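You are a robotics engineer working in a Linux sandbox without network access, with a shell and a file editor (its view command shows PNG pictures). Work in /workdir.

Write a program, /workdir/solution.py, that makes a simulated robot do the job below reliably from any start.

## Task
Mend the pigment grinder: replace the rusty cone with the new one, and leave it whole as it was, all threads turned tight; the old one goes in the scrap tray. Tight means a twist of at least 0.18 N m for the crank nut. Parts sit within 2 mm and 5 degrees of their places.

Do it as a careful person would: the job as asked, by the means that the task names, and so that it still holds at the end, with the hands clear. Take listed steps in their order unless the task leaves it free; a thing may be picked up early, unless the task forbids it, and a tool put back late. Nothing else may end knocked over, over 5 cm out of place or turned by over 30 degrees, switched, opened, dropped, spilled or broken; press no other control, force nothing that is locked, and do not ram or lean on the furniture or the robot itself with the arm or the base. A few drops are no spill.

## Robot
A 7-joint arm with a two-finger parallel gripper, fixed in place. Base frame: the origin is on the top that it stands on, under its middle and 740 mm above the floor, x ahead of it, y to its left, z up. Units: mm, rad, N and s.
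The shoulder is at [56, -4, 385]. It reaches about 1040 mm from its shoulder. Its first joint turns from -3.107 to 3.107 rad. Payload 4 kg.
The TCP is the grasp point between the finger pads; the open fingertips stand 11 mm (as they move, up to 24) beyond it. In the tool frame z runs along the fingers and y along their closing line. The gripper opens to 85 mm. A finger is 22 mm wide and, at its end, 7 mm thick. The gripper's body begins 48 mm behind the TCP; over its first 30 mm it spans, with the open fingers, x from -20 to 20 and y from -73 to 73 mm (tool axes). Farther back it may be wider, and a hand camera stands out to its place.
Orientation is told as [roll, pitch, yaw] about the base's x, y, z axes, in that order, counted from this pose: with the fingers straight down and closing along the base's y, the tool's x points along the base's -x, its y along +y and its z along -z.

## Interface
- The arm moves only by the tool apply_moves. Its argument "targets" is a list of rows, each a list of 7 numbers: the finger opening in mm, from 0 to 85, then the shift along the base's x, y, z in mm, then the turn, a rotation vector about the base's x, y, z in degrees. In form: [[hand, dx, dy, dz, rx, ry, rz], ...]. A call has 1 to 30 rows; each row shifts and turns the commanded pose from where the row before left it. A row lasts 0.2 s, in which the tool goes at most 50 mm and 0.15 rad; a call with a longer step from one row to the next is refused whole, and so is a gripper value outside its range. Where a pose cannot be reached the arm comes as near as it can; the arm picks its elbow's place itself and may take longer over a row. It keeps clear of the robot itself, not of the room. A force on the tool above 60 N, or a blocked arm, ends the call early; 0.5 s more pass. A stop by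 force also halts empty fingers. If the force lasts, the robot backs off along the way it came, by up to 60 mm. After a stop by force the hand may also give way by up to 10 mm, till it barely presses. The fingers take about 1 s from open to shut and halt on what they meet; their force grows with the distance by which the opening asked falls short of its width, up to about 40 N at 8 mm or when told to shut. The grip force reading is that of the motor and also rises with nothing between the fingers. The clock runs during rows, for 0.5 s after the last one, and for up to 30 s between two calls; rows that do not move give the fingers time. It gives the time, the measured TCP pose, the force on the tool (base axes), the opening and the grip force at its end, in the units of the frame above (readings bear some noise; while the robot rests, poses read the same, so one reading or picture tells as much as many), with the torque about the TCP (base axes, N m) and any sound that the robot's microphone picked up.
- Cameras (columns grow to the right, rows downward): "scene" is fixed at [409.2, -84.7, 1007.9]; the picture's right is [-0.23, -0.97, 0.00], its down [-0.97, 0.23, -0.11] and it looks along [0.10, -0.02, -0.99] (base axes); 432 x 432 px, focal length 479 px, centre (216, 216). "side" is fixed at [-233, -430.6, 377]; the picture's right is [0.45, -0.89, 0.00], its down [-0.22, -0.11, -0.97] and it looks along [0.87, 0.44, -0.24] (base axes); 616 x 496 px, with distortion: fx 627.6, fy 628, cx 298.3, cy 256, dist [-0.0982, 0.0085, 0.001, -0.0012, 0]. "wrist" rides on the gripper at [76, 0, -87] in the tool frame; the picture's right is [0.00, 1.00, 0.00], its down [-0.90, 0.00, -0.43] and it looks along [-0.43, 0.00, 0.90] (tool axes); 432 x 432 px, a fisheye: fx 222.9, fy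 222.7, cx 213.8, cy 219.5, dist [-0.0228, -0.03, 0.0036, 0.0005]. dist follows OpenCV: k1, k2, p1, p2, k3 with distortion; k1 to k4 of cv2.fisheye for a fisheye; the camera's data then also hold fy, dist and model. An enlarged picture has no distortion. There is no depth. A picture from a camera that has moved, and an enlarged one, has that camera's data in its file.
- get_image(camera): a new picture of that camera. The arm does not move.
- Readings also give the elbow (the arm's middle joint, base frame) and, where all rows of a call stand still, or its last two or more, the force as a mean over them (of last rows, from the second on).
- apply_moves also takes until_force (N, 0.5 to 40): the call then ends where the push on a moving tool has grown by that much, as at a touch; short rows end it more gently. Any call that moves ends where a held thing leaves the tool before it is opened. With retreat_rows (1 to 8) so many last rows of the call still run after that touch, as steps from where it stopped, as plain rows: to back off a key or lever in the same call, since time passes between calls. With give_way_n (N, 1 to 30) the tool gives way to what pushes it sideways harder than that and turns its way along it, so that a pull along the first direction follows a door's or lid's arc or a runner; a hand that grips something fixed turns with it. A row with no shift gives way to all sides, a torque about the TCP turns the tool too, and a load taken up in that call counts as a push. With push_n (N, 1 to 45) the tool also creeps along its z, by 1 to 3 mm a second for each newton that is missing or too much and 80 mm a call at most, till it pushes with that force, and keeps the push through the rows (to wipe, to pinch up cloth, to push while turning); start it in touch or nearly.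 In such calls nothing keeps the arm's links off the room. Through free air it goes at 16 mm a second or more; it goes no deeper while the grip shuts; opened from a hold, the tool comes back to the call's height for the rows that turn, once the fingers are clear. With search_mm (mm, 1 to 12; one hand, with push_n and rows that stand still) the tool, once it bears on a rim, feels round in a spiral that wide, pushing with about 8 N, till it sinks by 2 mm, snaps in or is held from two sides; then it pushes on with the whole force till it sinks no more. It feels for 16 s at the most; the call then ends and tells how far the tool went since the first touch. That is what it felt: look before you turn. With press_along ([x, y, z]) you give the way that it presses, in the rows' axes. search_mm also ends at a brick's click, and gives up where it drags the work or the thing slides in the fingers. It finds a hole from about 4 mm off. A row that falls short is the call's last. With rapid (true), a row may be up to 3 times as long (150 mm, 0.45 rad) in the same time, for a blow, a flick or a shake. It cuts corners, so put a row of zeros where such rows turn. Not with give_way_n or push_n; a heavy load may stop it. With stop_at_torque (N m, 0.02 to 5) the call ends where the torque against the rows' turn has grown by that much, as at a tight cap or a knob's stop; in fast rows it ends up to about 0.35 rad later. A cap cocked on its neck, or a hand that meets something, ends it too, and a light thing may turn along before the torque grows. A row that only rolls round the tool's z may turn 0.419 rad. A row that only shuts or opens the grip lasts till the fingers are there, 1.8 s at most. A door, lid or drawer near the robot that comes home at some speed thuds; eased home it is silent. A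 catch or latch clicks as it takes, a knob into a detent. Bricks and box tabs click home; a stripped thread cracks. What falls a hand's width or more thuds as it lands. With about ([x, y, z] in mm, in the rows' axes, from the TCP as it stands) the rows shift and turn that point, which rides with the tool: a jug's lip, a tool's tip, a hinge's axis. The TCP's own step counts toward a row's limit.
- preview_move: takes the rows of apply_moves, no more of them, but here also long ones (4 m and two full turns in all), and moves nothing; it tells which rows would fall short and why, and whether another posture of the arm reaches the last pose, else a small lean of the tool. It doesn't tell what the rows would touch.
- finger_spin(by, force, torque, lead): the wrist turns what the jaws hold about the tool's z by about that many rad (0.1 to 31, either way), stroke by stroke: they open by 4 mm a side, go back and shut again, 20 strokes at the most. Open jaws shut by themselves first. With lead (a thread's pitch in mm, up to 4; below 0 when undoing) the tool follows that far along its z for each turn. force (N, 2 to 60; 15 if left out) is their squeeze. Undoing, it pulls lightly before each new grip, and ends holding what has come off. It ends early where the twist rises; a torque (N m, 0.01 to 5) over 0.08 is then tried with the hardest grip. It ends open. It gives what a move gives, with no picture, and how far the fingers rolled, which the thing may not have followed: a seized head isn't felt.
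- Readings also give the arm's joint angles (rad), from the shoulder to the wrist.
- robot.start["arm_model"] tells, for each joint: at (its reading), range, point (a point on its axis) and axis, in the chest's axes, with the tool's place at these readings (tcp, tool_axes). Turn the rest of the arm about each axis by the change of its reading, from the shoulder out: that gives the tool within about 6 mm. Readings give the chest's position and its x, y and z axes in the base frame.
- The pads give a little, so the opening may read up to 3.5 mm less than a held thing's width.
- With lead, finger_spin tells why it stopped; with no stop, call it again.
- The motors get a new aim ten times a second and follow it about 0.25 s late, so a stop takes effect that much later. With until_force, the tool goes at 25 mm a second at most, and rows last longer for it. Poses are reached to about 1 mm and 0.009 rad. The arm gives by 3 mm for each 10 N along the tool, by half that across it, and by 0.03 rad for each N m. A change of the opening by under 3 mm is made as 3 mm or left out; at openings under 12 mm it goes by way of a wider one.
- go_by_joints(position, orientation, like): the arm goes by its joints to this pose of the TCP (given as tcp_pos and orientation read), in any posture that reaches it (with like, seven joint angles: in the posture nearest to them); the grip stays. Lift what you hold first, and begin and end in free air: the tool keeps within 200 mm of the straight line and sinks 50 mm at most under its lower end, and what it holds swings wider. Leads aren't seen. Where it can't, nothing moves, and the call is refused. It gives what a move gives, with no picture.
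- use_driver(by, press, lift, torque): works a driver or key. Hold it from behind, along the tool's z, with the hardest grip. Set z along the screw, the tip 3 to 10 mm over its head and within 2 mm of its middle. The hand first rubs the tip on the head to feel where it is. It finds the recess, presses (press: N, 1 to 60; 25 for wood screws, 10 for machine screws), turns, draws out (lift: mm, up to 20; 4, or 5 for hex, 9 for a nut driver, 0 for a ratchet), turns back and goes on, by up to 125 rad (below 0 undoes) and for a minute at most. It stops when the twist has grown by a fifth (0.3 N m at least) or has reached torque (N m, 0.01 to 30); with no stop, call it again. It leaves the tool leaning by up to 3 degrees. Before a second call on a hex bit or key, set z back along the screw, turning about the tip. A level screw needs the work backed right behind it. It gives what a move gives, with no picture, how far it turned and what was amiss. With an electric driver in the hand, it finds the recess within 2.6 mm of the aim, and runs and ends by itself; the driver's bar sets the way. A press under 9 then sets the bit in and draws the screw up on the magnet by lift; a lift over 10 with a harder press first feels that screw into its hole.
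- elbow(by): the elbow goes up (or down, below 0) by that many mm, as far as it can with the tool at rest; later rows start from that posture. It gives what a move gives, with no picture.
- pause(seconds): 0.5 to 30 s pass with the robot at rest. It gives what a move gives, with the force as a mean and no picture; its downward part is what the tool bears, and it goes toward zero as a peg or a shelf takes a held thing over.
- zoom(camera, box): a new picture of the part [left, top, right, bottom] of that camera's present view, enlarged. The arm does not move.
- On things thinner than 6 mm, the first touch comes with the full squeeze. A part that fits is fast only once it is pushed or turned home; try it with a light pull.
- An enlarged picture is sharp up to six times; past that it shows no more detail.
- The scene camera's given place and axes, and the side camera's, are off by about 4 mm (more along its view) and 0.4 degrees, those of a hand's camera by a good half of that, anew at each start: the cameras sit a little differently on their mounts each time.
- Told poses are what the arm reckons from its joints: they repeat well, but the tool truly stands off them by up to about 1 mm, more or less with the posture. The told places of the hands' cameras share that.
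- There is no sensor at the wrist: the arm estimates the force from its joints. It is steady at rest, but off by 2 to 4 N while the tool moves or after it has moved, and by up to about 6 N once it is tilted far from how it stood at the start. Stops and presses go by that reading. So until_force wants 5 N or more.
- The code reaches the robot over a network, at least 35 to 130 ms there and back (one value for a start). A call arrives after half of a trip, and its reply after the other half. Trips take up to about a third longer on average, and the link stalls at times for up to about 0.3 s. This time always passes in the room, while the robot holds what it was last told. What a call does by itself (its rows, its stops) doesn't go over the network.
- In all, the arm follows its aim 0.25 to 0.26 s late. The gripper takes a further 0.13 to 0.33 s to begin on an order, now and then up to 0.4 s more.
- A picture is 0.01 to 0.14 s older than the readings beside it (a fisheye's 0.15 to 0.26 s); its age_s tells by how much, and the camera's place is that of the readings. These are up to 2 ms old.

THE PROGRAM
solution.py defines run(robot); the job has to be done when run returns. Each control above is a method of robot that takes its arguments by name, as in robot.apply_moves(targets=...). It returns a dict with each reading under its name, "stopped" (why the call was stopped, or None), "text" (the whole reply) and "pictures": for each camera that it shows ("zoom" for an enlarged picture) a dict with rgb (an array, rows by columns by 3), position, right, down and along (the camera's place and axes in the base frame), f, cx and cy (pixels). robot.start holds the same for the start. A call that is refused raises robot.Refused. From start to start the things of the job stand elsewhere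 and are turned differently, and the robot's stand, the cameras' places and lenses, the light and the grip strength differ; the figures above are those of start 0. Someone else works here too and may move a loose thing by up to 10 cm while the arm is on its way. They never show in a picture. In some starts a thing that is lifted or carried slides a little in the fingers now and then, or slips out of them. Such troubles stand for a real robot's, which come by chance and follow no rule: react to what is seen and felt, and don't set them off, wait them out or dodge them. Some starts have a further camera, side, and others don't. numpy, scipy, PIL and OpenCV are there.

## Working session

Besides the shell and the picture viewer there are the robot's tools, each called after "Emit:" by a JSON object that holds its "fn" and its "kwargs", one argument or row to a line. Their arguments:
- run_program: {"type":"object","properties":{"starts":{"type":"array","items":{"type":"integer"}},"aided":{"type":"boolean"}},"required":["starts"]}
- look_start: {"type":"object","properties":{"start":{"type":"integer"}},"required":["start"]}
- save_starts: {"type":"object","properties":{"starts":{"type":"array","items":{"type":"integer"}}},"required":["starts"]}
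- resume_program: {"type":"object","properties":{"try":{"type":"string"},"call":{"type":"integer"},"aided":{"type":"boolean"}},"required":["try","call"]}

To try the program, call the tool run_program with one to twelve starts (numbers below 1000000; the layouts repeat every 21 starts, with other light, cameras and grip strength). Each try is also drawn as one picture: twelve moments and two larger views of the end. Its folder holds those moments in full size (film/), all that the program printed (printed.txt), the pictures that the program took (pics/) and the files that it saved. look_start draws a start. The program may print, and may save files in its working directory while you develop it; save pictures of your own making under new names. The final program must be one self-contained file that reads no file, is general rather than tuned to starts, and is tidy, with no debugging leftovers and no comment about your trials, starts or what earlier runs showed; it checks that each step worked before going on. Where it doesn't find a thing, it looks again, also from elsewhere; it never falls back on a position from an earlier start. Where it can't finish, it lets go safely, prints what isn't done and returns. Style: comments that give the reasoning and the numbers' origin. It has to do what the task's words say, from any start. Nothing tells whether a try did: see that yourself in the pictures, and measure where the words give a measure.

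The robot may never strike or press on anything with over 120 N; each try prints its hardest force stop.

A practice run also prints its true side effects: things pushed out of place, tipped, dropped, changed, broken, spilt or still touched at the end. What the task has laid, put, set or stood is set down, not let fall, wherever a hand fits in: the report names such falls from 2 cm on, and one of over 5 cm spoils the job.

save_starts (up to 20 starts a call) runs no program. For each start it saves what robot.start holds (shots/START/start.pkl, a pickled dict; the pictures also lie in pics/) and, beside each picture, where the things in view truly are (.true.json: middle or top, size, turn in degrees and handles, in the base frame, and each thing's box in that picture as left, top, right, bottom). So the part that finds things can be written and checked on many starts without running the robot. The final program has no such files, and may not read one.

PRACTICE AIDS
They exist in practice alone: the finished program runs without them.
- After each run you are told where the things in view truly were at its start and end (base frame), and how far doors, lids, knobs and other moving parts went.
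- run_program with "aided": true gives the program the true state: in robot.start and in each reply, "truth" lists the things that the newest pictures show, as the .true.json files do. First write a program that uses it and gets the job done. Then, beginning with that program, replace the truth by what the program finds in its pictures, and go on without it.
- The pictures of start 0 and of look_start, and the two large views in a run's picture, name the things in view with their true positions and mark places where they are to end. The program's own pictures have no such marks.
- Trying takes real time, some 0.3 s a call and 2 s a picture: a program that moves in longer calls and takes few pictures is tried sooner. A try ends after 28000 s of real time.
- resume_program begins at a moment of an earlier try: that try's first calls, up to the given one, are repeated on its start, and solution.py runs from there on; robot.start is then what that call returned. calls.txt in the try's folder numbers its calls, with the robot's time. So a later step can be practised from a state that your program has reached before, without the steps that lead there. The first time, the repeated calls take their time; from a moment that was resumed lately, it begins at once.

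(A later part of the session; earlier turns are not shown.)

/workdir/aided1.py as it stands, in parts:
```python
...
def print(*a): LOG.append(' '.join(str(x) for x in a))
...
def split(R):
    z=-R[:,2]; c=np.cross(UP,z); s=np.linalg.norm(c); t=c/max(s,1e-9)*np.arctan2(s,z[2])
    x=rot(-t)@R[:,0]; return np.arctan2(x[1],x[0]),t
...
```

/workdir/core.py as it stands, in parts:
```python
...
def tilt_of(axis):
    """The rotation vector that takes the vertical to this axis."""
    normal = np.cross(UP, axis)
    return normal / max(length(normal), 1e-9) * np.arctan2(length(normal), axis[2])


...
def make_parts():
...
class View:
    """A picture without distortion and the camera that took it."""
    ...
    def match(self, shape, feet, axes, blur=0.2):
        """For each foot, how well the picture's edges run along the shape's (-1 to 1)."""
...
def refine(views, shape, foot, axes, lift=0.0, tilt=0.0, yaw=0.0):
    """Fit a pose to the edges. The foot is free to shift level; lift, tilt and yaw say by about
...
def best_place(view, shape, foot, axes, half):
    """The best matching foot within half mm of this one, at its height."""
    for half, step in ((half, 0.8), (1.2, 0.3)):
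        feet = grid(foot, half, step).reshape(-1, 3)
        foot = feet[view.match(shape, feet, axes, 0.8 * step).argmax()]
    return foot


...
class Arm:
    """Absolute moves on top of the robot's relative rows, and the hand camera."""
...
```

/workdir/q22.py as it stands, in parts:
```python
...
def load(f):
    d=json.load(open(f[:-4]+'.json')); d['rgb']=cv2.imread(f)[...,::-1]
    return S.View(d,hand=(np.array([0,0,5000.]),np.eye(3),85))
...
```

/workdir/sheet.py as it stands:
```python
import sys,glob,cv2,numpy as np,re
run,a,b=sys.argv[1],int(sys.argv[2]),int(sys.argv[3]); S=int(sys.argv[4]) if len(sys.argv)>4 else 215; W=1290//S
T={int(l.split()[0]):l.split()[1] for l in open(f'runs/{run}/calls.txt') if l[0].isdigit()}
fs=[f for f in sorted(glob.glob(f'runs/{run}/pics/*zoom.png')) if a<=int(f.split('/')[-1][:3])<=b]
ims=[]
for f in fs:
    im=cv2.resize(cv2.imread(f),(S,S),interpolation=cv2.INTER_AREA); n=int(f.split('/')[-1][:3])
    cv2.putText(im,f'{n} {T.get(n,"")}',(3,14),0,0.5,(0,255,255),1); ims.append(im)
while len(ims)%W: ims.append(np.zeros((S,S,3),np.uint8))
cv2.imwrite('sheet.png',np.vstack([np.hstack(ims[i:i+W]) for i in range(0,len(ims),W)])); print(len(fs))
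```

Emit:
{"fn": "run_program", "kwargs": {
  "starts": [110,111,112,113,114,115,116,117,118,119,120,121]
}}

```text
start 110: the program ran to its end; ended at 578 s after 369 calls; force stops 0; side effects: none; picture: runs/059_start110/film.png
truly, at the start (base frame, mm): pigment grinder middle [393.0, -69.0, 65.0], turned 33.0 degrees; new cone middle [250.0, 23.0, 25.0], turned -2.0 degrees; grinder hopper middle [393.0, -69.0, 68.0], turned 33.0 degrees; hopper cover middle [393.0, -69.0, 95.0], turned 33.0 degrees; grinder crank middle [417.0, -54.0, 121.0], turned 33.0 degrees; crank nut middle [393.0, -69.0, 128.0], turned 33.0 degrees; scrap top [734.0, -2.0, 4.0], turned -2.0 degrees; letter r block middle [200.0, -132.0, 12.0], turned -14.0 degrees
truly, at the end (base frame, mm): pigment grinder middle [392.0, -69.0, 65.0], turned 33.0 degrees; new cone middle [393.0, -69.0, 63.0], turned -34.0 degrees; grinder hopper middle [393.0, -69.0, 68.0], turned 33.0 degrees; hopper cover middle [393.0, -70.0, 95.0], turned 32.0 degrees; grinder crank middle [417.0, -54.0, 121.0], turned 32.0 degrees; crank nut middle [392.0, -69.0, 128.0], turned 135.0 degrees; rusty cone middle [734.0, -1.0, 21.0], turned 44.0 degrees; scrap top [734.0, -2.0, 4.0], turned -2.0 degrees; letter r block middle [200.0, -132.0, 12.0], turned -14.0 degrees; spares board middle [250.0, 23.0, 9.0], turned -2.0 degrees; grinder leaflet middle [460.0, 182.0, 133.0], turned 0.0 degrees
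truly, parts that move: white flat box right side turns from 90 (shut) to 0 (open) degrees: 0 at the start, 0 to 0 on the way, 0 at the end; white flat box right front ear turns from 90 (shut) to 0 (open) degrees: -0 at the start, -0 to -0 on the way, -0 at the end; white flat box right back ear turns from 90 (shut) to 0 (open) degrees: 0 at the start, 0 to 0 on the way, 0 at the end; white flat box front wall turns from 90 (shut) to 0 (open) degrees: -0 at the start, -0 to -0 on the way, -0 at the end; white flat box inner wall turns from 90 (shut) to 0 (open) degrees: -0 at the start, -0 to -0 on the way, -0 at the end; white flat box back wall turns from 90 (shut) to 0 (open) degrees: -0 at the start, -0 to -0 on the way, -0 at the end; white flat box right lid wing turns from 90 (shut) to 0 (open) degrees: 0 at the start, 0 to 0 on the way, 0 at the end; white flat box lid turns from 90 (shut) to 0 (open) degrees: 0 at the start, 0 to 0 on the way, 0 at the end

start 111: the program ran to its end; ended at 594 s after 373 calls; force stops 0; side effects: none; picture: runs/059_start111/film.png
truly, at the start (base frame, mm): pigment grinder middle [307.0, 250.0, 65.0], turned 4.0 degrees; new cone middle [189.0, 158.0, 23.0], turned -55.0 degrees; grinder hopper middle [307.0, 250.0, 68.0], turned 4.0 degrees; hopper cover middle [307.0, 250.0, 95.0], turned 4.0 degrees; grinder crank middle [336.0, 252.0, 121.0], turned 4.0 degrees; crank nut middle [307.0, 250.0, 128.0], turned 4.0 degrees; scrap top [428.0, 419.0, 4.0], turned 48.0 degrees; grinder leaflet middle [167.0, 427.0, 133.0], turned 44.0 degrees; etching paper middle [-113.0, 481.0, 110.0], its own corners [[7.0, 495.0, 110.0], [-99.0, 601.0, 110.0], [-233.0, 467.0, 110.0], [-127.0, 361.0,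 110.0]], 100% lying open; spares board middle [128.0, 153.0, 9.0], turned 59.0 degrees; scrap tray middle [428.0, 419.0, 13.0], turned 48.0 degrees
truly, at the end (base frame, mm): pigment grinder middle [307.0, 250.0, 65.0], turned 4.0 degrees; new cone middle [307.0, 250.0, 63.0], turned -67.0 degrees; grinder hopper middle [307.0, 250.0, 68.0], turned 4.0 degrees; hopper cover middle [306.0, 250.0, 95.0], turned 7.0 degrees; grinder crank middle [335.0, 252.0, 121.0], turned 4.0 degrees; crank nut middle [307.0, 250.0, 128.0], turned 106.0 degrees; rusty cone middle [429.0, 418.0, 21.0], turned 7.0 degrees; scrap top [428.0, 419.0, 4.0], turned 48.0 degrees; grinder leaflet middle [167.0, 427.0, 133.0], turned 44.0 degrees; scrap tray middle [428.0, 419.0, 13.0], turned 48.0 degrees; spares board middle [127.0, 154.0, 9.0], turned 59.0 degrees; letter r block middle [199.0, 13.0, 12.0], turned 31.0 degrees
truly, parts that move: white flat box right side turns from 90 (shut) to 0 (open) degrees: 0 at the start, 0 to 0 on the way, 0 at the end; white flat box right back ear turns from 90 (shut) to 0 (open) degrees: 0 at the start, 0 to 0 on the way, 0 at the end; white flat box right front ear turns from 90 (shut) to 0 (open) degrees: -0 at the start, -0 to -0 on the way, -0 at the end; white flat box right lid wing turns from 90 (shut) to 0 (open) degrees: 0 at the start, 0 to 0 on the way, 0 at the end; watercolour tin lid turns from 0 (shut) to 112 (open) degrees: 112 at the start, 112 to 112 on the way, 112 at the end

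start 112: the program ran to its end; ended at 623 s after 389 calls; force stops 0; side effects: none; picture: runs/059_start112/film.png
truly, at the start (base frame, mm): pigment grinder middle [487.0, -92.0, 65.0], turned -20.0 degrees; new cone middle [242.0, -45.0, 25.0], turned -151.0 degrees; grinder hopper middle [487.0, -92.0, 68.0], turned -20.0 degrees; hopper cover middle [487.0, -92.0, 95.0], turned -20.0 degrees; grinder crank middle [514.0, -102.0, 121.0], turned -20.0 degrees; crank nut middle [487.0, -92.0, 128.0], turned -20.0 degrees; scrap top [678.0, -1.0, 4.0], turned 15.0 degrees; letter r block middle [150.0, -182.0, 12.0], turned -14.0 degrees
truly, at the end (base frame, mm): pigment grinder middle [486.0, -92.0, 65.0], turned -20.0 degrees; new cone middle [486.0, -91.0, 63.0], turned -149.0 degrees; grinder hopper middle [486.0, -91.0, 68.0], turned -21.0 degrees; hopper cover middle [487.0, -91.0, 95.0], turned -21.0 degrees; grinder crank middle [514.0, -101.0, 121.0], turned -19.0 degrees; crank nut middle [486.0, -92.0, 128.0], turned -48.0 degrees; rusty cone middle [678.0, -1.0, 21.0], turned -8.0 degrees; scrap top [678.0, -1.0, 4.0], turned 15.0 degrees; grinder leaflet middle [378.0, 139.0, 133.0], turned 0.0 degrees; scrap tray middle [678.0, -1.0, 13.0], turned 15.0 degrees; spares board middle [198.0, -31.0, 9.0], turned 13.0 degrees; letter r block middle [150.0, -182.0, 12.0], turned -14.0 degrees
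truly, parts that move: white flat box right back ear turns from 90 (shut) to 0 (open) degrees: 0 at the start, 0 to 0 on the way, 0 at the end; white flat box right side turns from 90 (shut) to 0 (open) degrees: 0 at the start, 0 to 0 on the way, 0 at the end; white flat box right front ear turns from 90 (shut) to 0 (open) degrees: -0 at the start, -0 to -0 on the way, -0 at the end; watercolour tin lid turns from 0 (shut) to 112 (open) degrees: 112 at the start, 112 to 112 on the way, 112 at the end

start 113: the program ran to its end; ended at 734 s after 414 calls; force stops 0; side effects: none; picture: runs/059_start113/film.png
truly, at the start (base frame, mm): pigment grinder middle [182.0, 524.0, 65.0], turned 91.0 degrees; new cone middle [158.0, 236.0, 25.0], turned 81.0 degrees; grinder hopper middle [182.0, 524.0, 68.0], turned 91.0 degrees; hopper cover middle [182.0, 524.0, 95.0], turned 91.0 degrees; grinder crank middle [181.0, 553.0, 121.0], turned 91.0 degrees; crank nut middle [182.0, 524.0, 128.0], turned 91.0 degrees; scrap top [154.0, 719.0, 4.0], turned 94.0 degrees; letter r block middle [282.0, 200.0, 12.0], turned 76.0 degrees; spares board middle [158.0, 236.0, 9.0], turned 81.0 degrees
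truly, at the end (base frame, mm): pigment grinder middle [182.0, 524.0, 65.0], turned 91.0 degrees; new cone middle [182.0, 523.0, 63.0], turned 91.0 degrees; grinder hopper middle [182.0, 524.0, 68.0], turned 91.0 degrees; hopper cover middle [181.0, 524.0, 95.0], turned 10.0 degrees; grinder crank middle [182.0, 553.0, 121.0], turned 90.0 degrees; crank nut middle [182.0, 524.0, 128.0], turned -176.0 degrees; rusty cone middle [155.0, 718.0, 21.0], turned 104.0 degrees; scrap top [154.0, 719.0, 4.0], turned 94.0 degrees; grinder leaflet middle [-32.0, 460.0, 133.0], turned 90.0 degrees; scrap tray middle [154.0, 719.0, 13.0], turned 94.0 degrees; spares board middle [157.0, 236.0, 9.0], turned 81.0 degrees; letter r block middle [282.0, 200.0, 12.0], turned 76.0 degrees

start 114: the program ran to its end; ended at 598 s after 369 calls; force stops 0; side effects: none; picture: runs/059_start114/film.png
truly, at the start (base frame, mm): pigment grinder middle [353.0, 379.0, 65.0], turned 50.0 degrees; new cone middle [174.0, 240.0, 25.0], turned -136.0 degrees; grinder hopper middle [353.0, 379.0, 68.0], turned 50.0 degrees; hopper cover middle [353.0, 379.0, 95.0], turned 50.0 degrees; grinder crank middle [372.0, 401.0, 121.0], turned 50.0 degrees; crank nut middle [353.0, 379.0, 128.0], turned 50.0 degrees; scrap top [435.0, 499.0, 4.0], turned 54.0 degrees
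truly, at the end (base frame, mm): pigment grinder middle [353.0, 379.0, 65.0], turned 50.0 degrees; new cone middle [353.0, 379.0, 63.0], turned -149.0 degrees; grinder hopper middle [353.0, 379.0, 68.0], turned 50.0 degrees; hopper cover middle [353.0, 379.0, 95.0], turned 50.0 degrees; grinder crank middle [371.0, 401.0, 121.0], turned 50.0 degrees; crank nut middle [353.0, 379.0, 128.0], turned 127.0 degrees; rusty cone middle [435.0, 500.0, 21.0], turned 51.0 degrees; scrap top [435.0, 499.0, 4.0], turned 54.0 degrees; scrap tray middle [435.0, 499.0, 13.0], turned 54.0 degrees; grinder leaflet middle [143.0, 476.0, 133.0], turned 45.0 degrees; spares board middle [134.0, 239.0, 9.0], turned 33.0 degrees; letter r block middle [199.0, 83.0, 12.0], turned 31.0 degrees
truly, parts that move: white flat box right back ear turns from 90 (shut) to 0 (open) degrees: 0 at the start, 0 to 0 on the way, 0 at the end; white flat box right lid wing turns from 90 (shut) to 0 (open) degrees: 0 at the start, 0 to 0 on the way, 0 at the end; white flat box back wall turns from 90 (shut) to 0 (open) degrees: -0 at the start, -0 to -0 on the way, -0 at the end; white flat box right side turns from 90 (shut) to 0 (open) degrees: 0 at the start, 0 to 0 on the way, 0 at the end; white flat box right front ear turns from 90 (shut) to 0 (open) degrees: -0 at the start, -0 to -0 on the way, -0 at the end; white flat box front wall turns from 90 (shut) to 0 (open) degrees: -0 at the start, -0 to -0 on the way, -0 at the end

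start 115: the program ran to its end; ended at 636 s after 392 calls; force stops 0; side effects: none; picture: runs/059_start115/film.png
truly, at the start (base frame, mm): pigment grinder middle [320.0, 360.0, 65.0], turned 81.0 degrees; new cone middle [128.0, 244.0, 22.0], turned 147.0 degrees; grinder hopper middle [320.0, 360.0, 68.0], turned 81.0 degrees; hopper cover middle [320.0, 360.0, 95.0], turned 81.0 degrees; grinder crank middle [324.0, 389.0, 121.0], turned 81.0 degrees; crank nut middle [320.0, 360.0, 128.0], turned 81.0 degrees; scrap top [470.0, 553.0, 4.0], turned 43.0 degrees
truly, at the end (base frame, mm): pigment grinder middle [320.0, 360.0, 65.0], turned 81.0 degrees; new cone middle [320.0, 359.0, 63.0], turned 122.0 degrees; grinder hopper middle [320.0, 360.0, 68.0], turned 85.0 degrees; hopper cover middle [320.0, 359.0, 95.0], turned 77.0 degrees; grinder crank middle [324.0, 388.0, 121.0], turned 81.0 degrees; crank nut middle [320.0, 360.0, 128.0], turned 171.0 degrees; rusty cone middle [469.0, 553.0, 21.0], turned 76.0 degrees; scrap top [470.0, 553.0, 4.0], turned 43.0 degrees; grinder leaflet middle [161.0, 489.0, 133.0], turned 45.0 degrees; scrap tray middle [470.0, 553.0, 13.0], turned 43.0 degrees; spares board middle [95.0, 203.0, 9.0], turned 52.0 degrees; letter r block middle [199.0, 83.0, 12.0], turned 31.0 degrees
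truly, parts that move: white flat box right back ear turns from 90 (shut) to 0 (open) degrees: 0 at the start, 0 to 0 on the way, 0 at the end; white flat box right side turns from 90 (shut) to 0 (open) degrees: 0 at the start, 0 to 0 on the way, 0 at the end; white flat box right lid wing turns from 90 (shut) to 0 (open) degrees: 0 at the start, 0 to 0 on the way, 0 at the end; white flat box right front ear turns from 90 (shut) to 0 (open) degrees: -0 at the start, -0 to -0 on the way, -0 at the end; watercolour tin lid turns from 0 (shut) to 112 (open) degrees: 112 at the start, 112 to 112 on the way, 112 at the end

start 116: the program ran to its end; ended at 811 s after 509 calls; force stops 0; side effects: none; picture: runs/059_start116/film.png
truly, at the start (base frame, mm): pigment grinder middle [334.0, 230.0, 65.0], turned -7.0 degrees; new cone middle [186.0, 140.0, 25.0], turned 49.0 degrees; grinder hopper middle [334.0, 230.0, 68.0], turned -7.0 degrees; hopper cover middle [334.0, 230.0, 95.0], turned -7.0 degrees; grinder crank middle [363.0, 226.0, 121.0], turned -7.0 degrees; crank nut middle [334.0, 230.0, 128.0], turned -7.0 degrees; scrap top [547.0, 465.0, 4.0], turned 34.0 degrees; grinder leaflet middle [227.0, 412.0, 133.0], turned 44.0 degrees; scrap tray middle [547.0, 465.0, 13.0], turned 34.0 degrees; spares board middle [186.0, 140.0, 9.0], turned 49.0 degrees; letter r block middle [270.0, 13.0, 12.0], turned 31.0 degrees
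truly, at the end (base frame, mm): pigment grinder middle [334.0, 230.0, 65.0], turned -7.0 degrees; new cone middle [333.0, 230.0, 63.0], turned 41.0 degrees; grinder hopper middle [333.0, 229.0, 68.0], turned -10.0 degrees; hopper cover middle [334.0, 230.0, 95.0], turned -28.0 degrees; grinder crank middle [362.0, 226.0, 121.0], turned -8.0 degrees; crank nut middle [334.0, 230.0, 128.0], turned 105.0 degrees; rusty cone middle [551.0, 466.0, 21.0], turned 125.0 degrees; scrap top [549.0, 466.0, 4.0], turned 34.0 degrees; grinder leaflet middle [227.0, 412.0, 133.0], turned 44.0 degrees; spares board middle [185.0, 140.0, 9.0], turned 49.0 degrees; letter r block middle [270.0, 13.0, 12.0], turned 31.0 degrees; scrap tray middle [549.0, 466.0, 13.0], turned 34.0 degrees

start 117: the program ran to its end; ended at 626 s after 379 calls; force stops 0; side effects: none; picture: runs/059_start117/film.png
truly, at the start (base frame, mm): pigment grinder middle [224.0, 481.0, 65.0], turned 135.0 degrees; new cone middle [177.0, 274.0, 23.0], turned -125.0 degrees; grinder hopper middle [224.0, 481.0, 68.0], turned 135.0 degrees; hopper cover middle [224.0, 481.0, 95.0], turned 135.0 degrees; grinder crank middle [203.0, 502.0, 121.0], turned 135.0 degrees; crank nut middle [224.0, 481.0, 128.0], turned 135.0 degrees; scrap top [154.0, 738.0, 4.0], turned 79.0 degrees; letter r block middle [282.0, 200.0, 12.0], turned 76.0 degrees; spares board middle [136.0, 227.0, 9.0], turned 95.0 degrees
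truly, at the end (base frame, mm): pigment grinder middle [224.0, 481.0, 65.0], turned 135.0 degrees; new cone middle [224.0, 481.0, 63.0], turned -130.0 degrees; grinder hopper middle [224.0, 482.0, 68.0], turned 135.0 degrees; hopper cover middle [224.0, 482.0, 95.0], turned 139.0 degrees; grinder crank middle [203.0, 502.0, 121.0], turned 135.0 degrees; crank nut middle [224.0, 481.0, 128.0], turned -126.0 degrees; rusty cone middle [153.0, 735.0, 21.0], turned 150.0 degrees; scrap top [154.0, 738.0, 4.0], turned 79.0 degrees; grinder leaflet middle [-31.0, 450.0, 133.0], turned 89.0 degrees; letter r block middle [282.0, 200.0, 12.0], turned 76.0 degrees; spares board middle [136.0, 227.0, 9.0], turned 95.0 degrees; scrap tray middle [154.0, 738.0, 13.0], turned 79.0 degrees
truly, parts that move: white flat box right back ear turns from 90 (shut) to 0 (open) degrees: 0 at the start, 0 to 0 on the way, 0 at the end; white flat box right side turns from 90 (shut) to 0 (open) degrees: 0 at the start, 0 to 0 on the way, 0 at the end; white flat box right lid wing turns from 90 (shut) to 0 (open) degrees: 0 at the start, 0 to 0 on the way, 0 at the end; white flat box back wall turns from 90 (shut) to 0 (open) degrees: -0 at the start, -0 to -0 on the way, -0 at the end; white flat box right front ear turns from 90 (shut) to 0 (open) degrees: -0 at the start, -0 to -0 on the way, -0 at the end; white flat box front wall turns from 90 (shut) to 0 (open) degrees: -0 at the start, -0 to -0 on the way, -0 at the end; white flat box inner wall turns from 90 (shut) to 0 (open) degrees: -0 at the start, -0 to -0 on the way, -0 at the end; white flat box lid turns from 90 (shut) to 0 (open) degrees: 0 at the start, 0 to 0 on the way, 0 at the end

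start 118: the program ran to its end; ended at 271 s after 166 calls; force stops 0; side effects: none; picture: runs/059_start118/film.png
truly, at the start (base frame, mm): pigment grinder middle [236.0, 493.0, 65.0], turned 113.0 degrees; new cone middle [162.0, 277.0, 22.0], turned -164.0 degrees; grinder hopper middle [236.0, 493.0, 68.0], turned 113.0 degrees; hopper cover middle [236.0, 493.0, 95.0], turned 113.0 degrees; grinder crank middle [224.0, 520.0, 121.0], turned 113.0 degrees; crank nut middle [236.0, 493.0, 128.0], turned 113.0 degrees; scrap top [154.0, 714.0, 4.0], turned 95.0 degrees; grinder leaflet middle [-32.0, 460.0, 133.0], turned 90.0 degrees; etching paper middle [-270.0, 310.0, 110.0], its own corners [[-195.0, 405.0, 110.0], [-345.0, 405.0, 110.0], [-345.0, 215.0, 110.0], [-195.0, 215.0, 110.0]], 100% lying open; etching paper middle [-460.0, 310.0, 110.0], its own corners [[-385.0, 405.0, 110.0], [-535.0, 405.0, 110.0], [-535.0, 215.0, 110.0], [-385.0, 215.0, 110.0]], 100% lying open
truly, at the end (base frame, mm): pigment grinder middle [236.0, 493.0, 65.0], turned 113.0 degrees; new cone middle [162.0, 277.0, 22.0], turned -164.0 degrees; grinder hopper middle [236.0, 493.0, 68.0], turned 113.0 degrees; hopper cover middle [236.0, 493.0, 95.0], turned 113.0 degrees; grinder crank middle [224.0, 521.0, 120.0], turned 113.0 degrees; crank nut middle [305.0, 393.0, 9.0], turned 133.0 degrees; scrap top [154.0, 714.0, 4.0], turned 95.0 degrees; letter r block middle [282.0, 200.0, 12.0], turned 76.0 degrees; spares board middle [157.0, 224.0, 9.0], turned 97.0 degrees; grinder leaflet middle [-32.0, 460.0, 133.0], turned 90.0 degrees; scrap tray middle [154.0, 714.0, 13.0], turned 95.0 degrees
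Stopped: the nut didn't come to bear where it should. Not done: take off the nut; take off the crank; take off the cover; take off the hopper; put the rusty cone into the scrap tray; fit the new cone; fit the hopper; fit the cover; fit the crank; screw on the nut and tighten it.

start 119: the program ran to its end; ended at 997 s after 527 calls; force stops 0; side effects: none; picture: runs/059_start119/film.png
truly, at the start (base frame, mm): pigment grinder middle [413.0, -104.0, 65.0], turned 26.0 degrees; new cone middle [215.0, -47.0, 25.0], turned 16.0 degrees; grinder hopper middle [413.0, -104.0, 68.0], turned 26.0 degrees; hopper cover middle [413.0, -104.0, 95.0], turned 26.0 degrees; grinder crank middle [439.0, -91.0, 121.0], turned 26.0 degrees; crank nut middle [413.0, -104.0, 128.0], turned 26.0 degrees; scrap top [598.0, -62.0, 4.0], turned 13.0 degrees; grinder leaflet middle [412.0, 131.0, 133.0], turned 0.0 degrees; etching paper middle [260.0, 370.0, 110.0], its own corners [[355.0, 295.0, 110.0], [355.0, 445.0, 110.0], [165.0, 445.0, 110.0], [165.0, 295.0, 110.0]], 100% lying open; scrap tray middle [598.0, -62.0, 13.0], turned 13.0 degrees
truly, at the end (base frame, mm): pigment grinder middle [413.0, -104.0, 65.0], turned 26.0 degrees; new cone middle [412.0, -104.0, 63.0], turned 16.0 degrees; grinder hopper middle [413.0, -104.0, 68.0], turned 26.0 degrees; hopper cover middle [413.0, -103.0, 95.0], turned 21.0 degrees; grinder crank middle [439.0, -91.0, 121.0], turned 27.0 degrees; crank nut middle [413.0, -104.0, 128.0], turned 98.0 degrees; rusty cone middle [601.0, -67.0, 21.0], turned 36.0 degrees; scrap top [602.0, -68.0, 4.0], turned 14.0 degrees; grinder leaflet middle [412.0, 131.0, 133.0], turned 0.0 degrees; scrap tray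 middle [602.0, -68.0, 13.0], turned 14.0 degrees; spares board middle [215.0, -47.0, 9.0], turned 16.0 degrees; letter r block middle [150.0, -182.0, 12.0], turned -14.0 degrees

start 120: the program ran to its end; ended at 622 s after 379 calls; force stops 0; side effects: none; picture: runs/059_start120/film.png
truly, at the start (base frame, mm): pigment grinder middle [432.0, -17.0, 65.0], turned -4.0 degrees; new cone middle [245.0, 53.0, 25.0], turned 6.0 degrees; grinder hopper middle [432.0, -17.0, 68.0], turned -4.0 degrees; hopper cover middle [432.0, -17.0, 95.0], turned -4.0 degrees; grinder crank middle [461.0, -19.0, 121.0], turned -4.0 degrees; crank nut middle [432.0, -17.0, 128.0], turned -4.0 degrees; scrap top [614.0, 41.0, 4.0], turned -6.0 degrees; grinder leaflet middle [410.0, 232.0, 133.0], turned 0.0 degrees; etching paper middle [260.0, 470.0, 110.0], its own corners [[355.0, 395.0, 110.0], [355.0, 545.0, 110.0], [165.0, 545.0, 110.0], [165.0, 395.0, 110.0]], 100% lying open
truly, at the end (base frame, mm): pigment grinder middle [432.0, -17.0, 65.0], turned -4.0 degrees; new cone middle [432.0, -17.0, 63.0], turned -13.0 degrees; grinder hopper middle [433.0, -17.0, 68.0], turned -4.0 degrees; hopper cover middle [432.0, -17.0, 95.0], turned -4.0 degrees; grinder crank middle [461.0, -19.0, 121.0], turned -4.0 degrees; crank nut middle [432.0, -17.0, 128.0], turned 92.0 degrees; rusty cone middle [615.0, 40.0, 21.0], turned 2.0 degrees; scrap top [614.0, 41.0, 4.0], turned -6.0 degrees; grinder leaflet middle [410.0, 232.0, 133.0], turned 0.0 degrees; scrap tray middle [614.0, 41.0, 13.0], turned -6.0 degrees; spares board middle [201.0, 39.0, 9.0], turned -14.0 degrees; letter r block middle [150.0, -82.0, 12.0], turned -14.0 degrees
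truly, parts that move: white flat box right side turns from 90 (shut) to 0 (open) degrees: 0 at the start, 0 to 0 on the way, 0 at the end; watercolour tin lid turns from 0 (shut) to 112 (open) degrees: 112 at the start, 112 to 112 on the way, 112 at the end

start 121: the program ran to its end; ended at 651 s after 373 calls; force stops 0; side effects: none; picture: runs/059_start121/film.png
truly, at the start (base frame, mm): pigment grinder middle [154.0, 556.0, 65.0], turned 74.0 degrees; new cone middle [159.0, 231.0, 25.0], turned 121.0 degrees; grinder hopper middle [154.0, 556.0, 68.0], turned 74.0 degrees; hopper cover middle [154.0, 556.0, 95.0], turned 74.0 degrees; grinder crank middle [162.0, 585.0, 121.0], turned 74.0 degrees; crank nut middle [154.0, 556.0, 128.0], turned 74.0 degrees; scrap top [152.0, 721.0, 4.0], turned 98.0 degrees; grinder leaflet middle [-29.0, 483.0, 133.0], turned 91.0 degrees; spares board middle [159.0, 231.0, 9.0], turned 121.0 degrees; etching paper middle [-270.0, 310.0, 110.0], its own corners [[-195.0, 405.0, 110.0], [-345.0, 405.0, 110.0], [-345.0, 215.0, 110.0], [-195.0, 215.0, 110.0]], 100% lying open; scrap tray middle [152.0, 721.0, 13.0], turned 98.0 degrees
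truly, at the end (base frame, mm): pigment grinder middle [154.0, 556.0, 65.0], turned 74.0 degrees; new cone middle [154.0, 556.0, 63.0], turned 135.0 degrees; grinder hopper middle [154.0, 557.0, 68.0], turned 73.0 degrees; hopper cover middle [154.0, 557.0, 95.0], turned 73.0 degrees; grinder crank middle [164.0, 584.0, 121.0], turned 71.0 degrees; crank nut middle [154.0, 556.0, 128.0], turned 167.0 degrees; rusty cone middle [154.0, 718.0, 21.0], turned 74.0 degrees; scrap top [152.0, 721.0, 4.0], turned 98.0 degrees; grinder leaflet middle [-29.0, 483.0, 133.0], turned 91.0 degrees; scrap tray middle [152.0, 721.0, 13.0], turned 98.0 degrees; spares board middle [158.0, 231.0, 9.0], turned 121.0 degrees; letter r block middle [282.0, 200.0, 12.0], turned 76.0 degrees
truly, parts that move: white flat box right lid wing turns from 90 (shut) to 0 (open) degrees: 0 at the start, 0 to 0 on the way, 0 at the end; white flat box right back ear turns from 90 (shut) to 0 (open) degrees: 0 at the start, 0 to 0 on the way, 0 at the end; white flat box lid turns from 90 (shut) to 0 (open) degrees: 0 at the start, 0 to 0 on the way, 0 at the end; white flat box back wall turns from 90 (shut) to 0 (open) degrees: -0 at the start, -0 to -0 on the way, -0 at the end; white flat box lid flap turns from 90 (shut) to 0 (open) degrees: 0 at the start, 0 to 0 on the way, 0 at the end; white flat box right side turns from 90 (shut) to 0 (open) degrees: 0 at the start, 0 to 0 on the way, 0 at the end; white flat box right front ear turns from 90 (shut) to 0 (open) degrees: -0 at the start, -0 to -0 on the way, -0 at the end; white flat box inner wall turns from 90 (shut) to 0 (open) degrees: -0 at the start, -0 to -0 on the way, -0 at the end
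```

```bash
cd /workdir; sed -n '92,170p' runs/059_start118/calls.txt | tr '\n' ';'; python sheet.py 059_start118 100 500 215
```

```text
92 168.0 s apply_moves;93 169.2 s apply_moves;94 172.8 s apply_moves;95 173.6 s apply_moves;96 173.6 s zoom;97 174.9 s apply_moves;98 178.6 s apply_moves;99 180.3 s apply_moves;100 180.4 s zoom;101 182.7 s apply_moves;102 184.1 s apply_moves;103 185.7 s apply_moves;104 185.7 s zoom;105 188.1 s apply_moves;106 190.7 s apply_moves;107 192.5 s apply_moves;108 192.5 s zoom;109 195.2 s apply_moves;110 196.3 s apply_moves;111 197.6 s apply_moves;112 197.7 s zoom;113 200.1 s apply_moves;114 201.1 s apply_moves;115 202.9 s apply_moves;116 203.0 s zoom;117 205.1 s apply_moves;118 206.3 s apply_moves;119 207.6 s apply_moves;120 207.7 s zoom;121 209.8 s apply_moves;122 211.5 s apply_moves;123 213.3 s apply_moves;124 213.4 s zoom;125 215.7 s apply_moves;126 217.1 s apply_moves;127 218.6 s apply_moves;128 218.7 s zoom;129 220.9 s apply_moves;130 222.8 s apply_moves;131 224.6 s apply_moves;132 224.6 s zoom;133 226.8 s apply_moves;134 228.2 s apply_moves;135 229.6 s apply_moves;136 229.6 s zoom;137 231.9 s apply_moves;138 234.0 s apply_moves;139 235.8 s apply_moves;140 235.9 s zoom;141 238.1 s apply_moves;142 239.3 s apply_moves;143 240.7 s apply_moves;144 240.8 s zoom;145 242.9 s apply_moves;146 246.1 s apply_moves;147 247.8 s apply_moves;148 247.9 s zoom;149 250.2 s apply_moves;150 251.4 s apply_moves;151 252.6 s apply_moves;152 252.7 s zoom;153 254.7 s apply_moves;154 256.3 s apply_moves;155 258.1 s apply_moves;156 258.1 s zoom;157 260.5 s apply_moves;158 261.7 s apply_moves;159 263.1 s apply_moves;160 263.1 s zoom;161 264.6 s apply_moves;162 266.0 s apply_moves;163 266.1 s zoom;164 267.7 s apply_moves;165 269.1 s apply_moves;166 270.8 s apply_moves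;18
```

View /workdir/sheet.png

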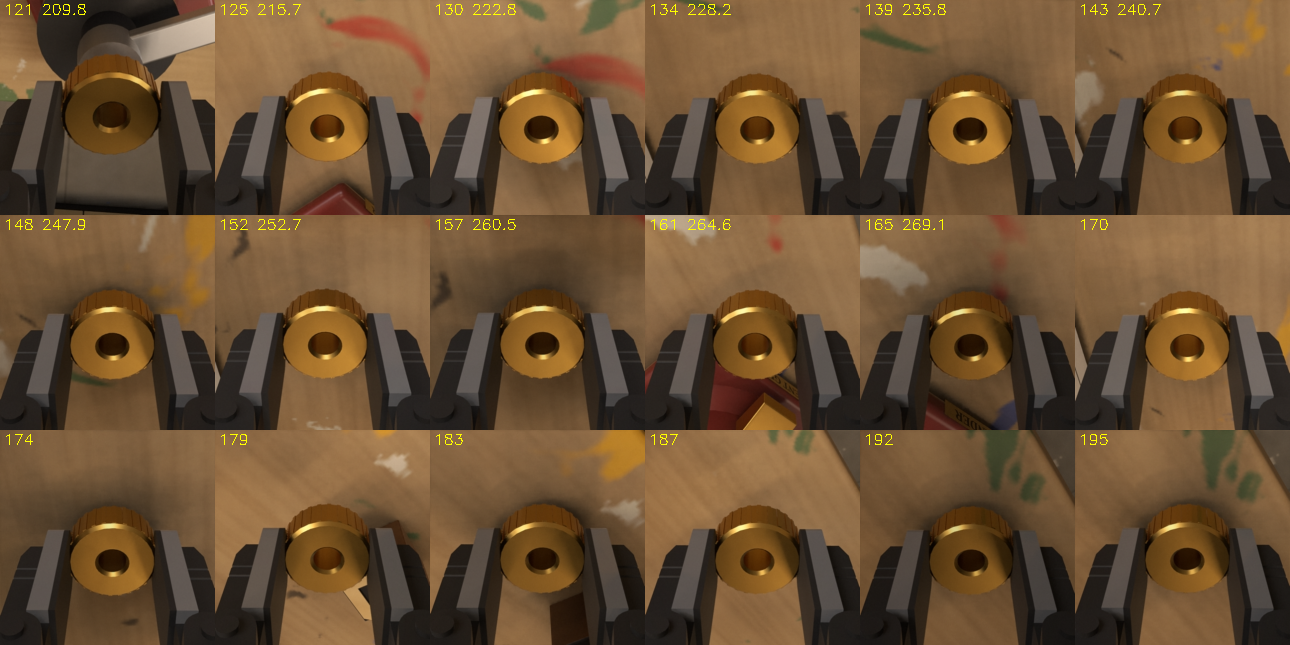

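View /workdir/runs/059_start118/film.png

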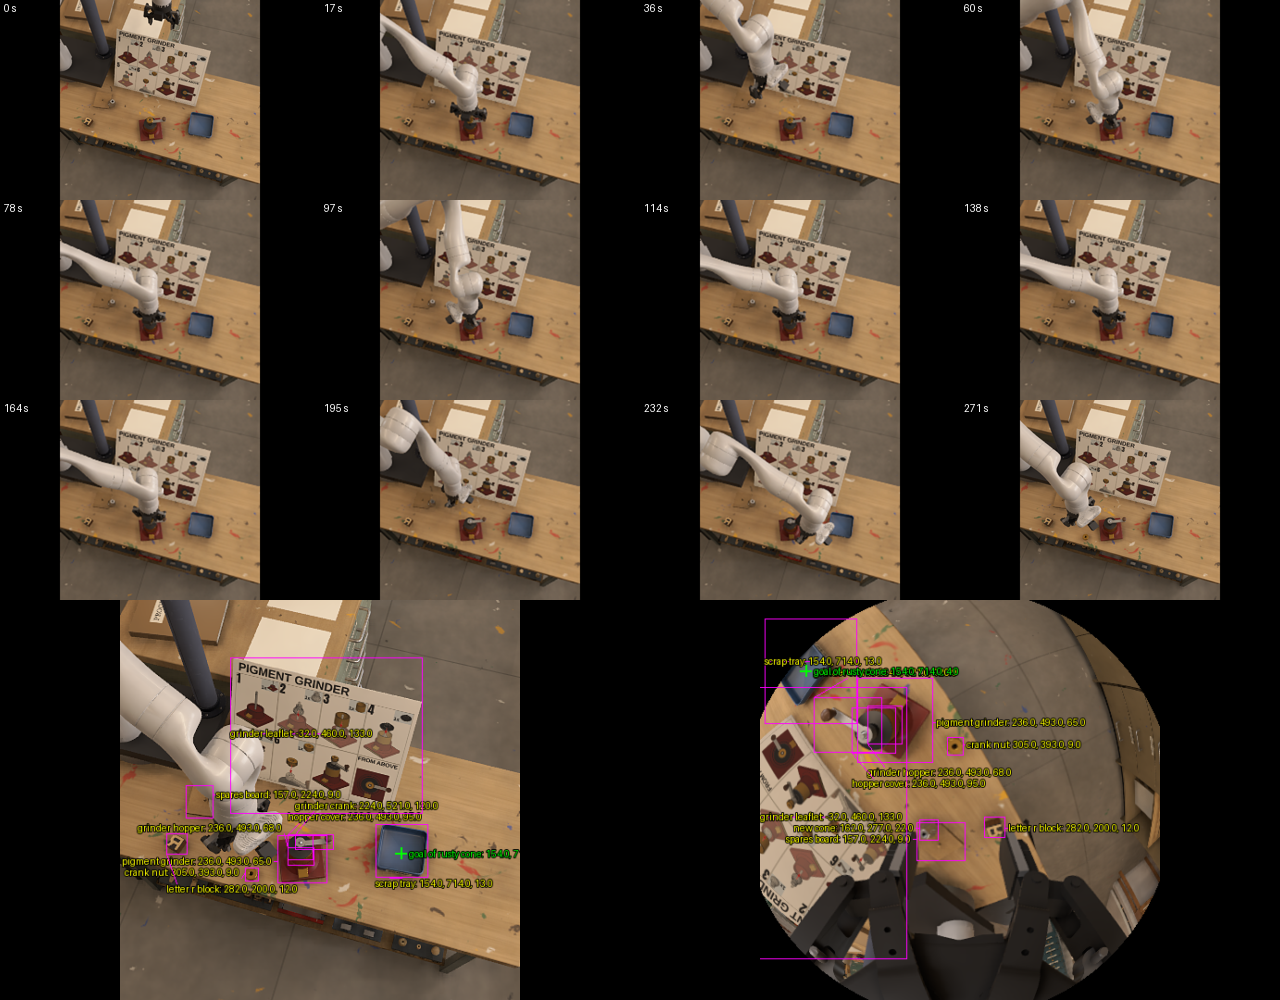

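```bash
cd /workdir; cat > q23.py <<'E'
import json,glob,cv2,numpy as np,sys
import core as S
run=sys.argv[1]; 
w=json.load(open(f'runs/{run}/pics/000_wrist.json')); print(w)
import pickle
st=pickle.load(open('shots/93/start.pkl','rb'))
class R: start=st
a=S.Arm(R); o,ax=a.camera; print(o,ax.round(3))
nut=S.make_parts()[5]
for f in sorted(glob.glob(f'runs/{run}/pics/*zoom.png')):
    n=int(f.split('/')[-1][:3])
    if n<120: continue
    d=json.load(open(f[:-4]+'.json')); d['rgb']=cv2.imread(f)[...,::-1]
    C=np.column_stack([d['right'],d['down'],d['along']]); T=C@ax.T; P=np.array(d['position'])-T@o
    v=S.View(d,hand=(P,T,28))
    foot0=P+T[:,2]*29; out=[]
    for drop in range(-6,16,3):
        ft=S.best_place(v,nut.round,foot0-S.UP*drop,S.UPRIGHT,10); out.append((v.match(nut.round,ft,S.UPRIGHT,0.4)[0],drop,ft))
    b=max(out,key=lambda x:x[0]); ft,h=S.refine([v],nut.shape,b[2],S.UPRIGHT,5,0.1); ft,h=S.refine([v],nut.shape,ft,h,5,0.1)
    print(n,'tcp',P.round(1),'scores',[round(x[0],2) for x in out],'grasp',(T.T@(ft-P)).round(1),'tilt',np.degrees(T.T@S.tilt_of(h[:,2])).round(1),'m %.2f'%v.match(nut.shape,ft,h,0.3)[0])
E
python q23.py 059_start118; cat core.py tail.py > solution.py
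```

```text
{'position': [-204.7, 441.5, 394.8], 'right': [0.0017, 1.0, -0.002], 'down': [0.903, -0.0007, 0.4297], 'along': [0.4297, -0.0026, -0.903], 'f': 222.9, 'cx': 213.8, 'cy': 219.5, 'fy': 222.7, 'dist': [-0.0228, -0.03, 0.0036, 0.0005], 'model': 'fisheye', 'age_s': 0.181}
[ 76.   -0.7 -86.3] [[-0.001 -0.903 -0.43 ]
 [ 1.    -0.001 -0.002]
 [ 0.001 -0.43   0.903]]
121 tcp [236.9 494.3 162.1] scores [np.float64(0.55), np.float64(0.62), np.float64(0.78), np.float64(0.78), np.float64(0.64), np.float64(0.52), np.float64(0.4), np.float64(0.38)] grasp [-0.8 -0.9 31. ] tilt [ 2.1 -1.3 -0. ] m 0.83
125 tcp [278.  626.5  70.8] scores [np.float64(0.42), np.float64(0.53), np.float64(0.71), np.float64(0.79), np.float64(0.73), np.float64(0.57), np.float64(0.52), np.float64(0.43)] grasp [-1.1 -0.2 32. ] tilt [-0.3 -0.9 -0. ] m 0.80
130 tcp [277.6 626.7  35. ] scores [np.float64(0.52), np.float64(0.61), np.float64(0.74), np.float64(0.8), np.float64(0.76), np.float64(0.64), np.float64(0.55), np.float64(0.46)] grasp [-0.5 -0.2 31.5] tilt [-0.3 -0.1  0. ] m 0.82
134 tcp [128.5 379.6  68.5] scores [np.float64(0.44), np.float64(0.57), np.float64(0.65), np.float64(0.66), np.float64(0.54), np.float64(0.46), np.float64(0.44), np.float64(0.34)] grasp [-0.7 -0.2 31.7] tilt [ 1.6 -3.8  0. ] m 0.76
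139 tcp [127.9 379.4  35.5] scores [np.float64(0.55), np.float64(0.64), np.float64(0.7), np.float64(0.73), np.float64(0.61), np.float64(0.55), np.float64(0.39), np.float64(0.39)] grasp [-0.6 -0.3 31.7] tilt [ 1.7 -3.5 -0. ] m 0.80
143 tcp [121.8 434.8  68.8] scores [np.float64(0.46), np.float64(0.55), np.float64(0.67), np.float64(0.56), np.float64(0.52), np.float64(0.48), np.float64(0.4), np.float64(0.33)] grasp [-0.6 -0.3 31.8] tilt [-0.4 -4.4 -0. ] m 0.78
148 tcp [122.8 435.4  35.3] scores [np.float64(0.54), np.float64(0.63), np.float64(0.69), np.float64(0.71), np.float64(0.61), np.float64(0.5), np.float64(0.31), np.float64(0.34)] grasp [-0.7 -0.2 31.9] tilt [-0.5 -3.9  0. ] m 0.80
152 tcp [121.9 602.9  69.7] scores [np.float64(0.48), np.float64(0.55), np.float64(0.72), np.float64(0.72), np.float64(0.59), np.float64(0.49), np.float64(0.44), np.float64(0.33)] grasp [-0.4 -0.3 31.6] tilt [-0.9 -3.8  0. ] m 0.80
157 tcp [122.4 603.5  35.2] scores [np.float64(0.57), np.float64(0.66), np.float64(0.73), np.float64(0.75), np.float64(0.64), np.float64(0.56), np.float64(0.34), np.float64(0.39)] grasp [-0.4 -0.2 31.6] tilt [-1.1 -3.5  0. ] m 0.81
161 tcp [294.3 578.1  68.8] scores [np.float64(0.46), np.float64(0.54), np.float64(0.68), np.float64(0.61), np.float64(0.53), np.float64(0.45), np.float64(0.43), np.float64(0.34)] grasp [-0.9 -0.2 32. ] tilt [-2.2 -4.9  0. ] m 0.76
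165 tcp [294.4 579.3  35.3] scores [np.float64(0.55), np.float64(0.61), np.float64(0.69), np.float64(0.63), np.float64(0.52), np.float64(0.43), np.float64(0.43), np.float64(0.26)] grasp [-0.7 -0.3 31.9] tilt [-2.1 -4.6  0. ] m 0.77
170 tcp [116.3 524.2  68.9] scores [np.float64(0.45), np.float64(0.53), np.float64(0.7), np.float64(0.65), np.float64(0.51), np.float64(0.42), np.float64(0.42), np.float64(0.33)] grasp [-0.4 -0.2 31.6] tilt [-1.8 -3.9  0. ] m 0.79
174 tcp [115.7 525.6  35.5] scores [np.float64(0.52), np.float64(0.62), np.float64(0.73), np.float64(0.69), np.float64(0.57), np.float64(0.5), np.float64(0.31), np.float64(0.32)] grasp [-0.4 -0.2 31.6] tilt [-1.9 -3.6  0. ] m 0.81
179 tcp [293.2 249.   69.6] scores [np.float64(0.46), np.float64(0.56), np.float64(0.71), np.float64(0.66), np.float64(0.51), np.float64(0.49), np.float64(0.42), np.float64(0.34)] grasp [-0.7 -0.2 31.9] tilt [-1.8 -4.2  0. ] m 0.79
183 tcp [293.9 248.9  35.2] scores [np.float64(0.59), np.float64(0.66), np.float64(0.74), np.float64(0.76), np.float64(0.59), np.float64(0.5), np.float64(0.33), np.float64(0.34)] grasp [-0.3 -0.2 31.7] tilt [-1.7 -2.9  0.1] m 0.82
187 tcp [305.8 393.9  70. ] scores [np.float64(0.46), np.float64(0.59), np.float64(0.69), np.float64(0.6), np.float64(0.49), np.float64(0.42), np.float64(0.41), np.float64(0.3)] grasp [-0.2 -0.2 31.6] tilt [-2.3 -3.6  0.1] m 0.80
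192 tcp [305.5 394.2  35.6] scores [np.float64(0.52), np.float64(0.63), np.float64(0.67), np.float64(0.63), np.float64(0.53), np.float64(0.48), np.float64(0.4), np.float64(0.28)] grasp [-0.2 -0.3 31.6] tilt [-2.  -3.5  0.1] m 0.78
195 tcp [305.6 394.4  35.4] scores [np.float64(0.5), np.float64(0.63), np.float64(0.69), np.float64(0.67), np.float64(0.54), np.float64(0.46), np.float64(0.38), np.float64(0.33)] grasp [-0.3 -0.3 31.8] tilt [-1.8 -3.2  0.1] m 0.79
```

```bash
cd /workdir; cp core_v10.py solution.py; python sheet.py 059_start116 100 700 107; cp sheet.png A.png; python sheet.py 059_start119 100 700 107; cp sheet.png B.png; python sheet.py 059_start113 100 700 107; cp sheet.png C.png
```

```text
110
117
92
```

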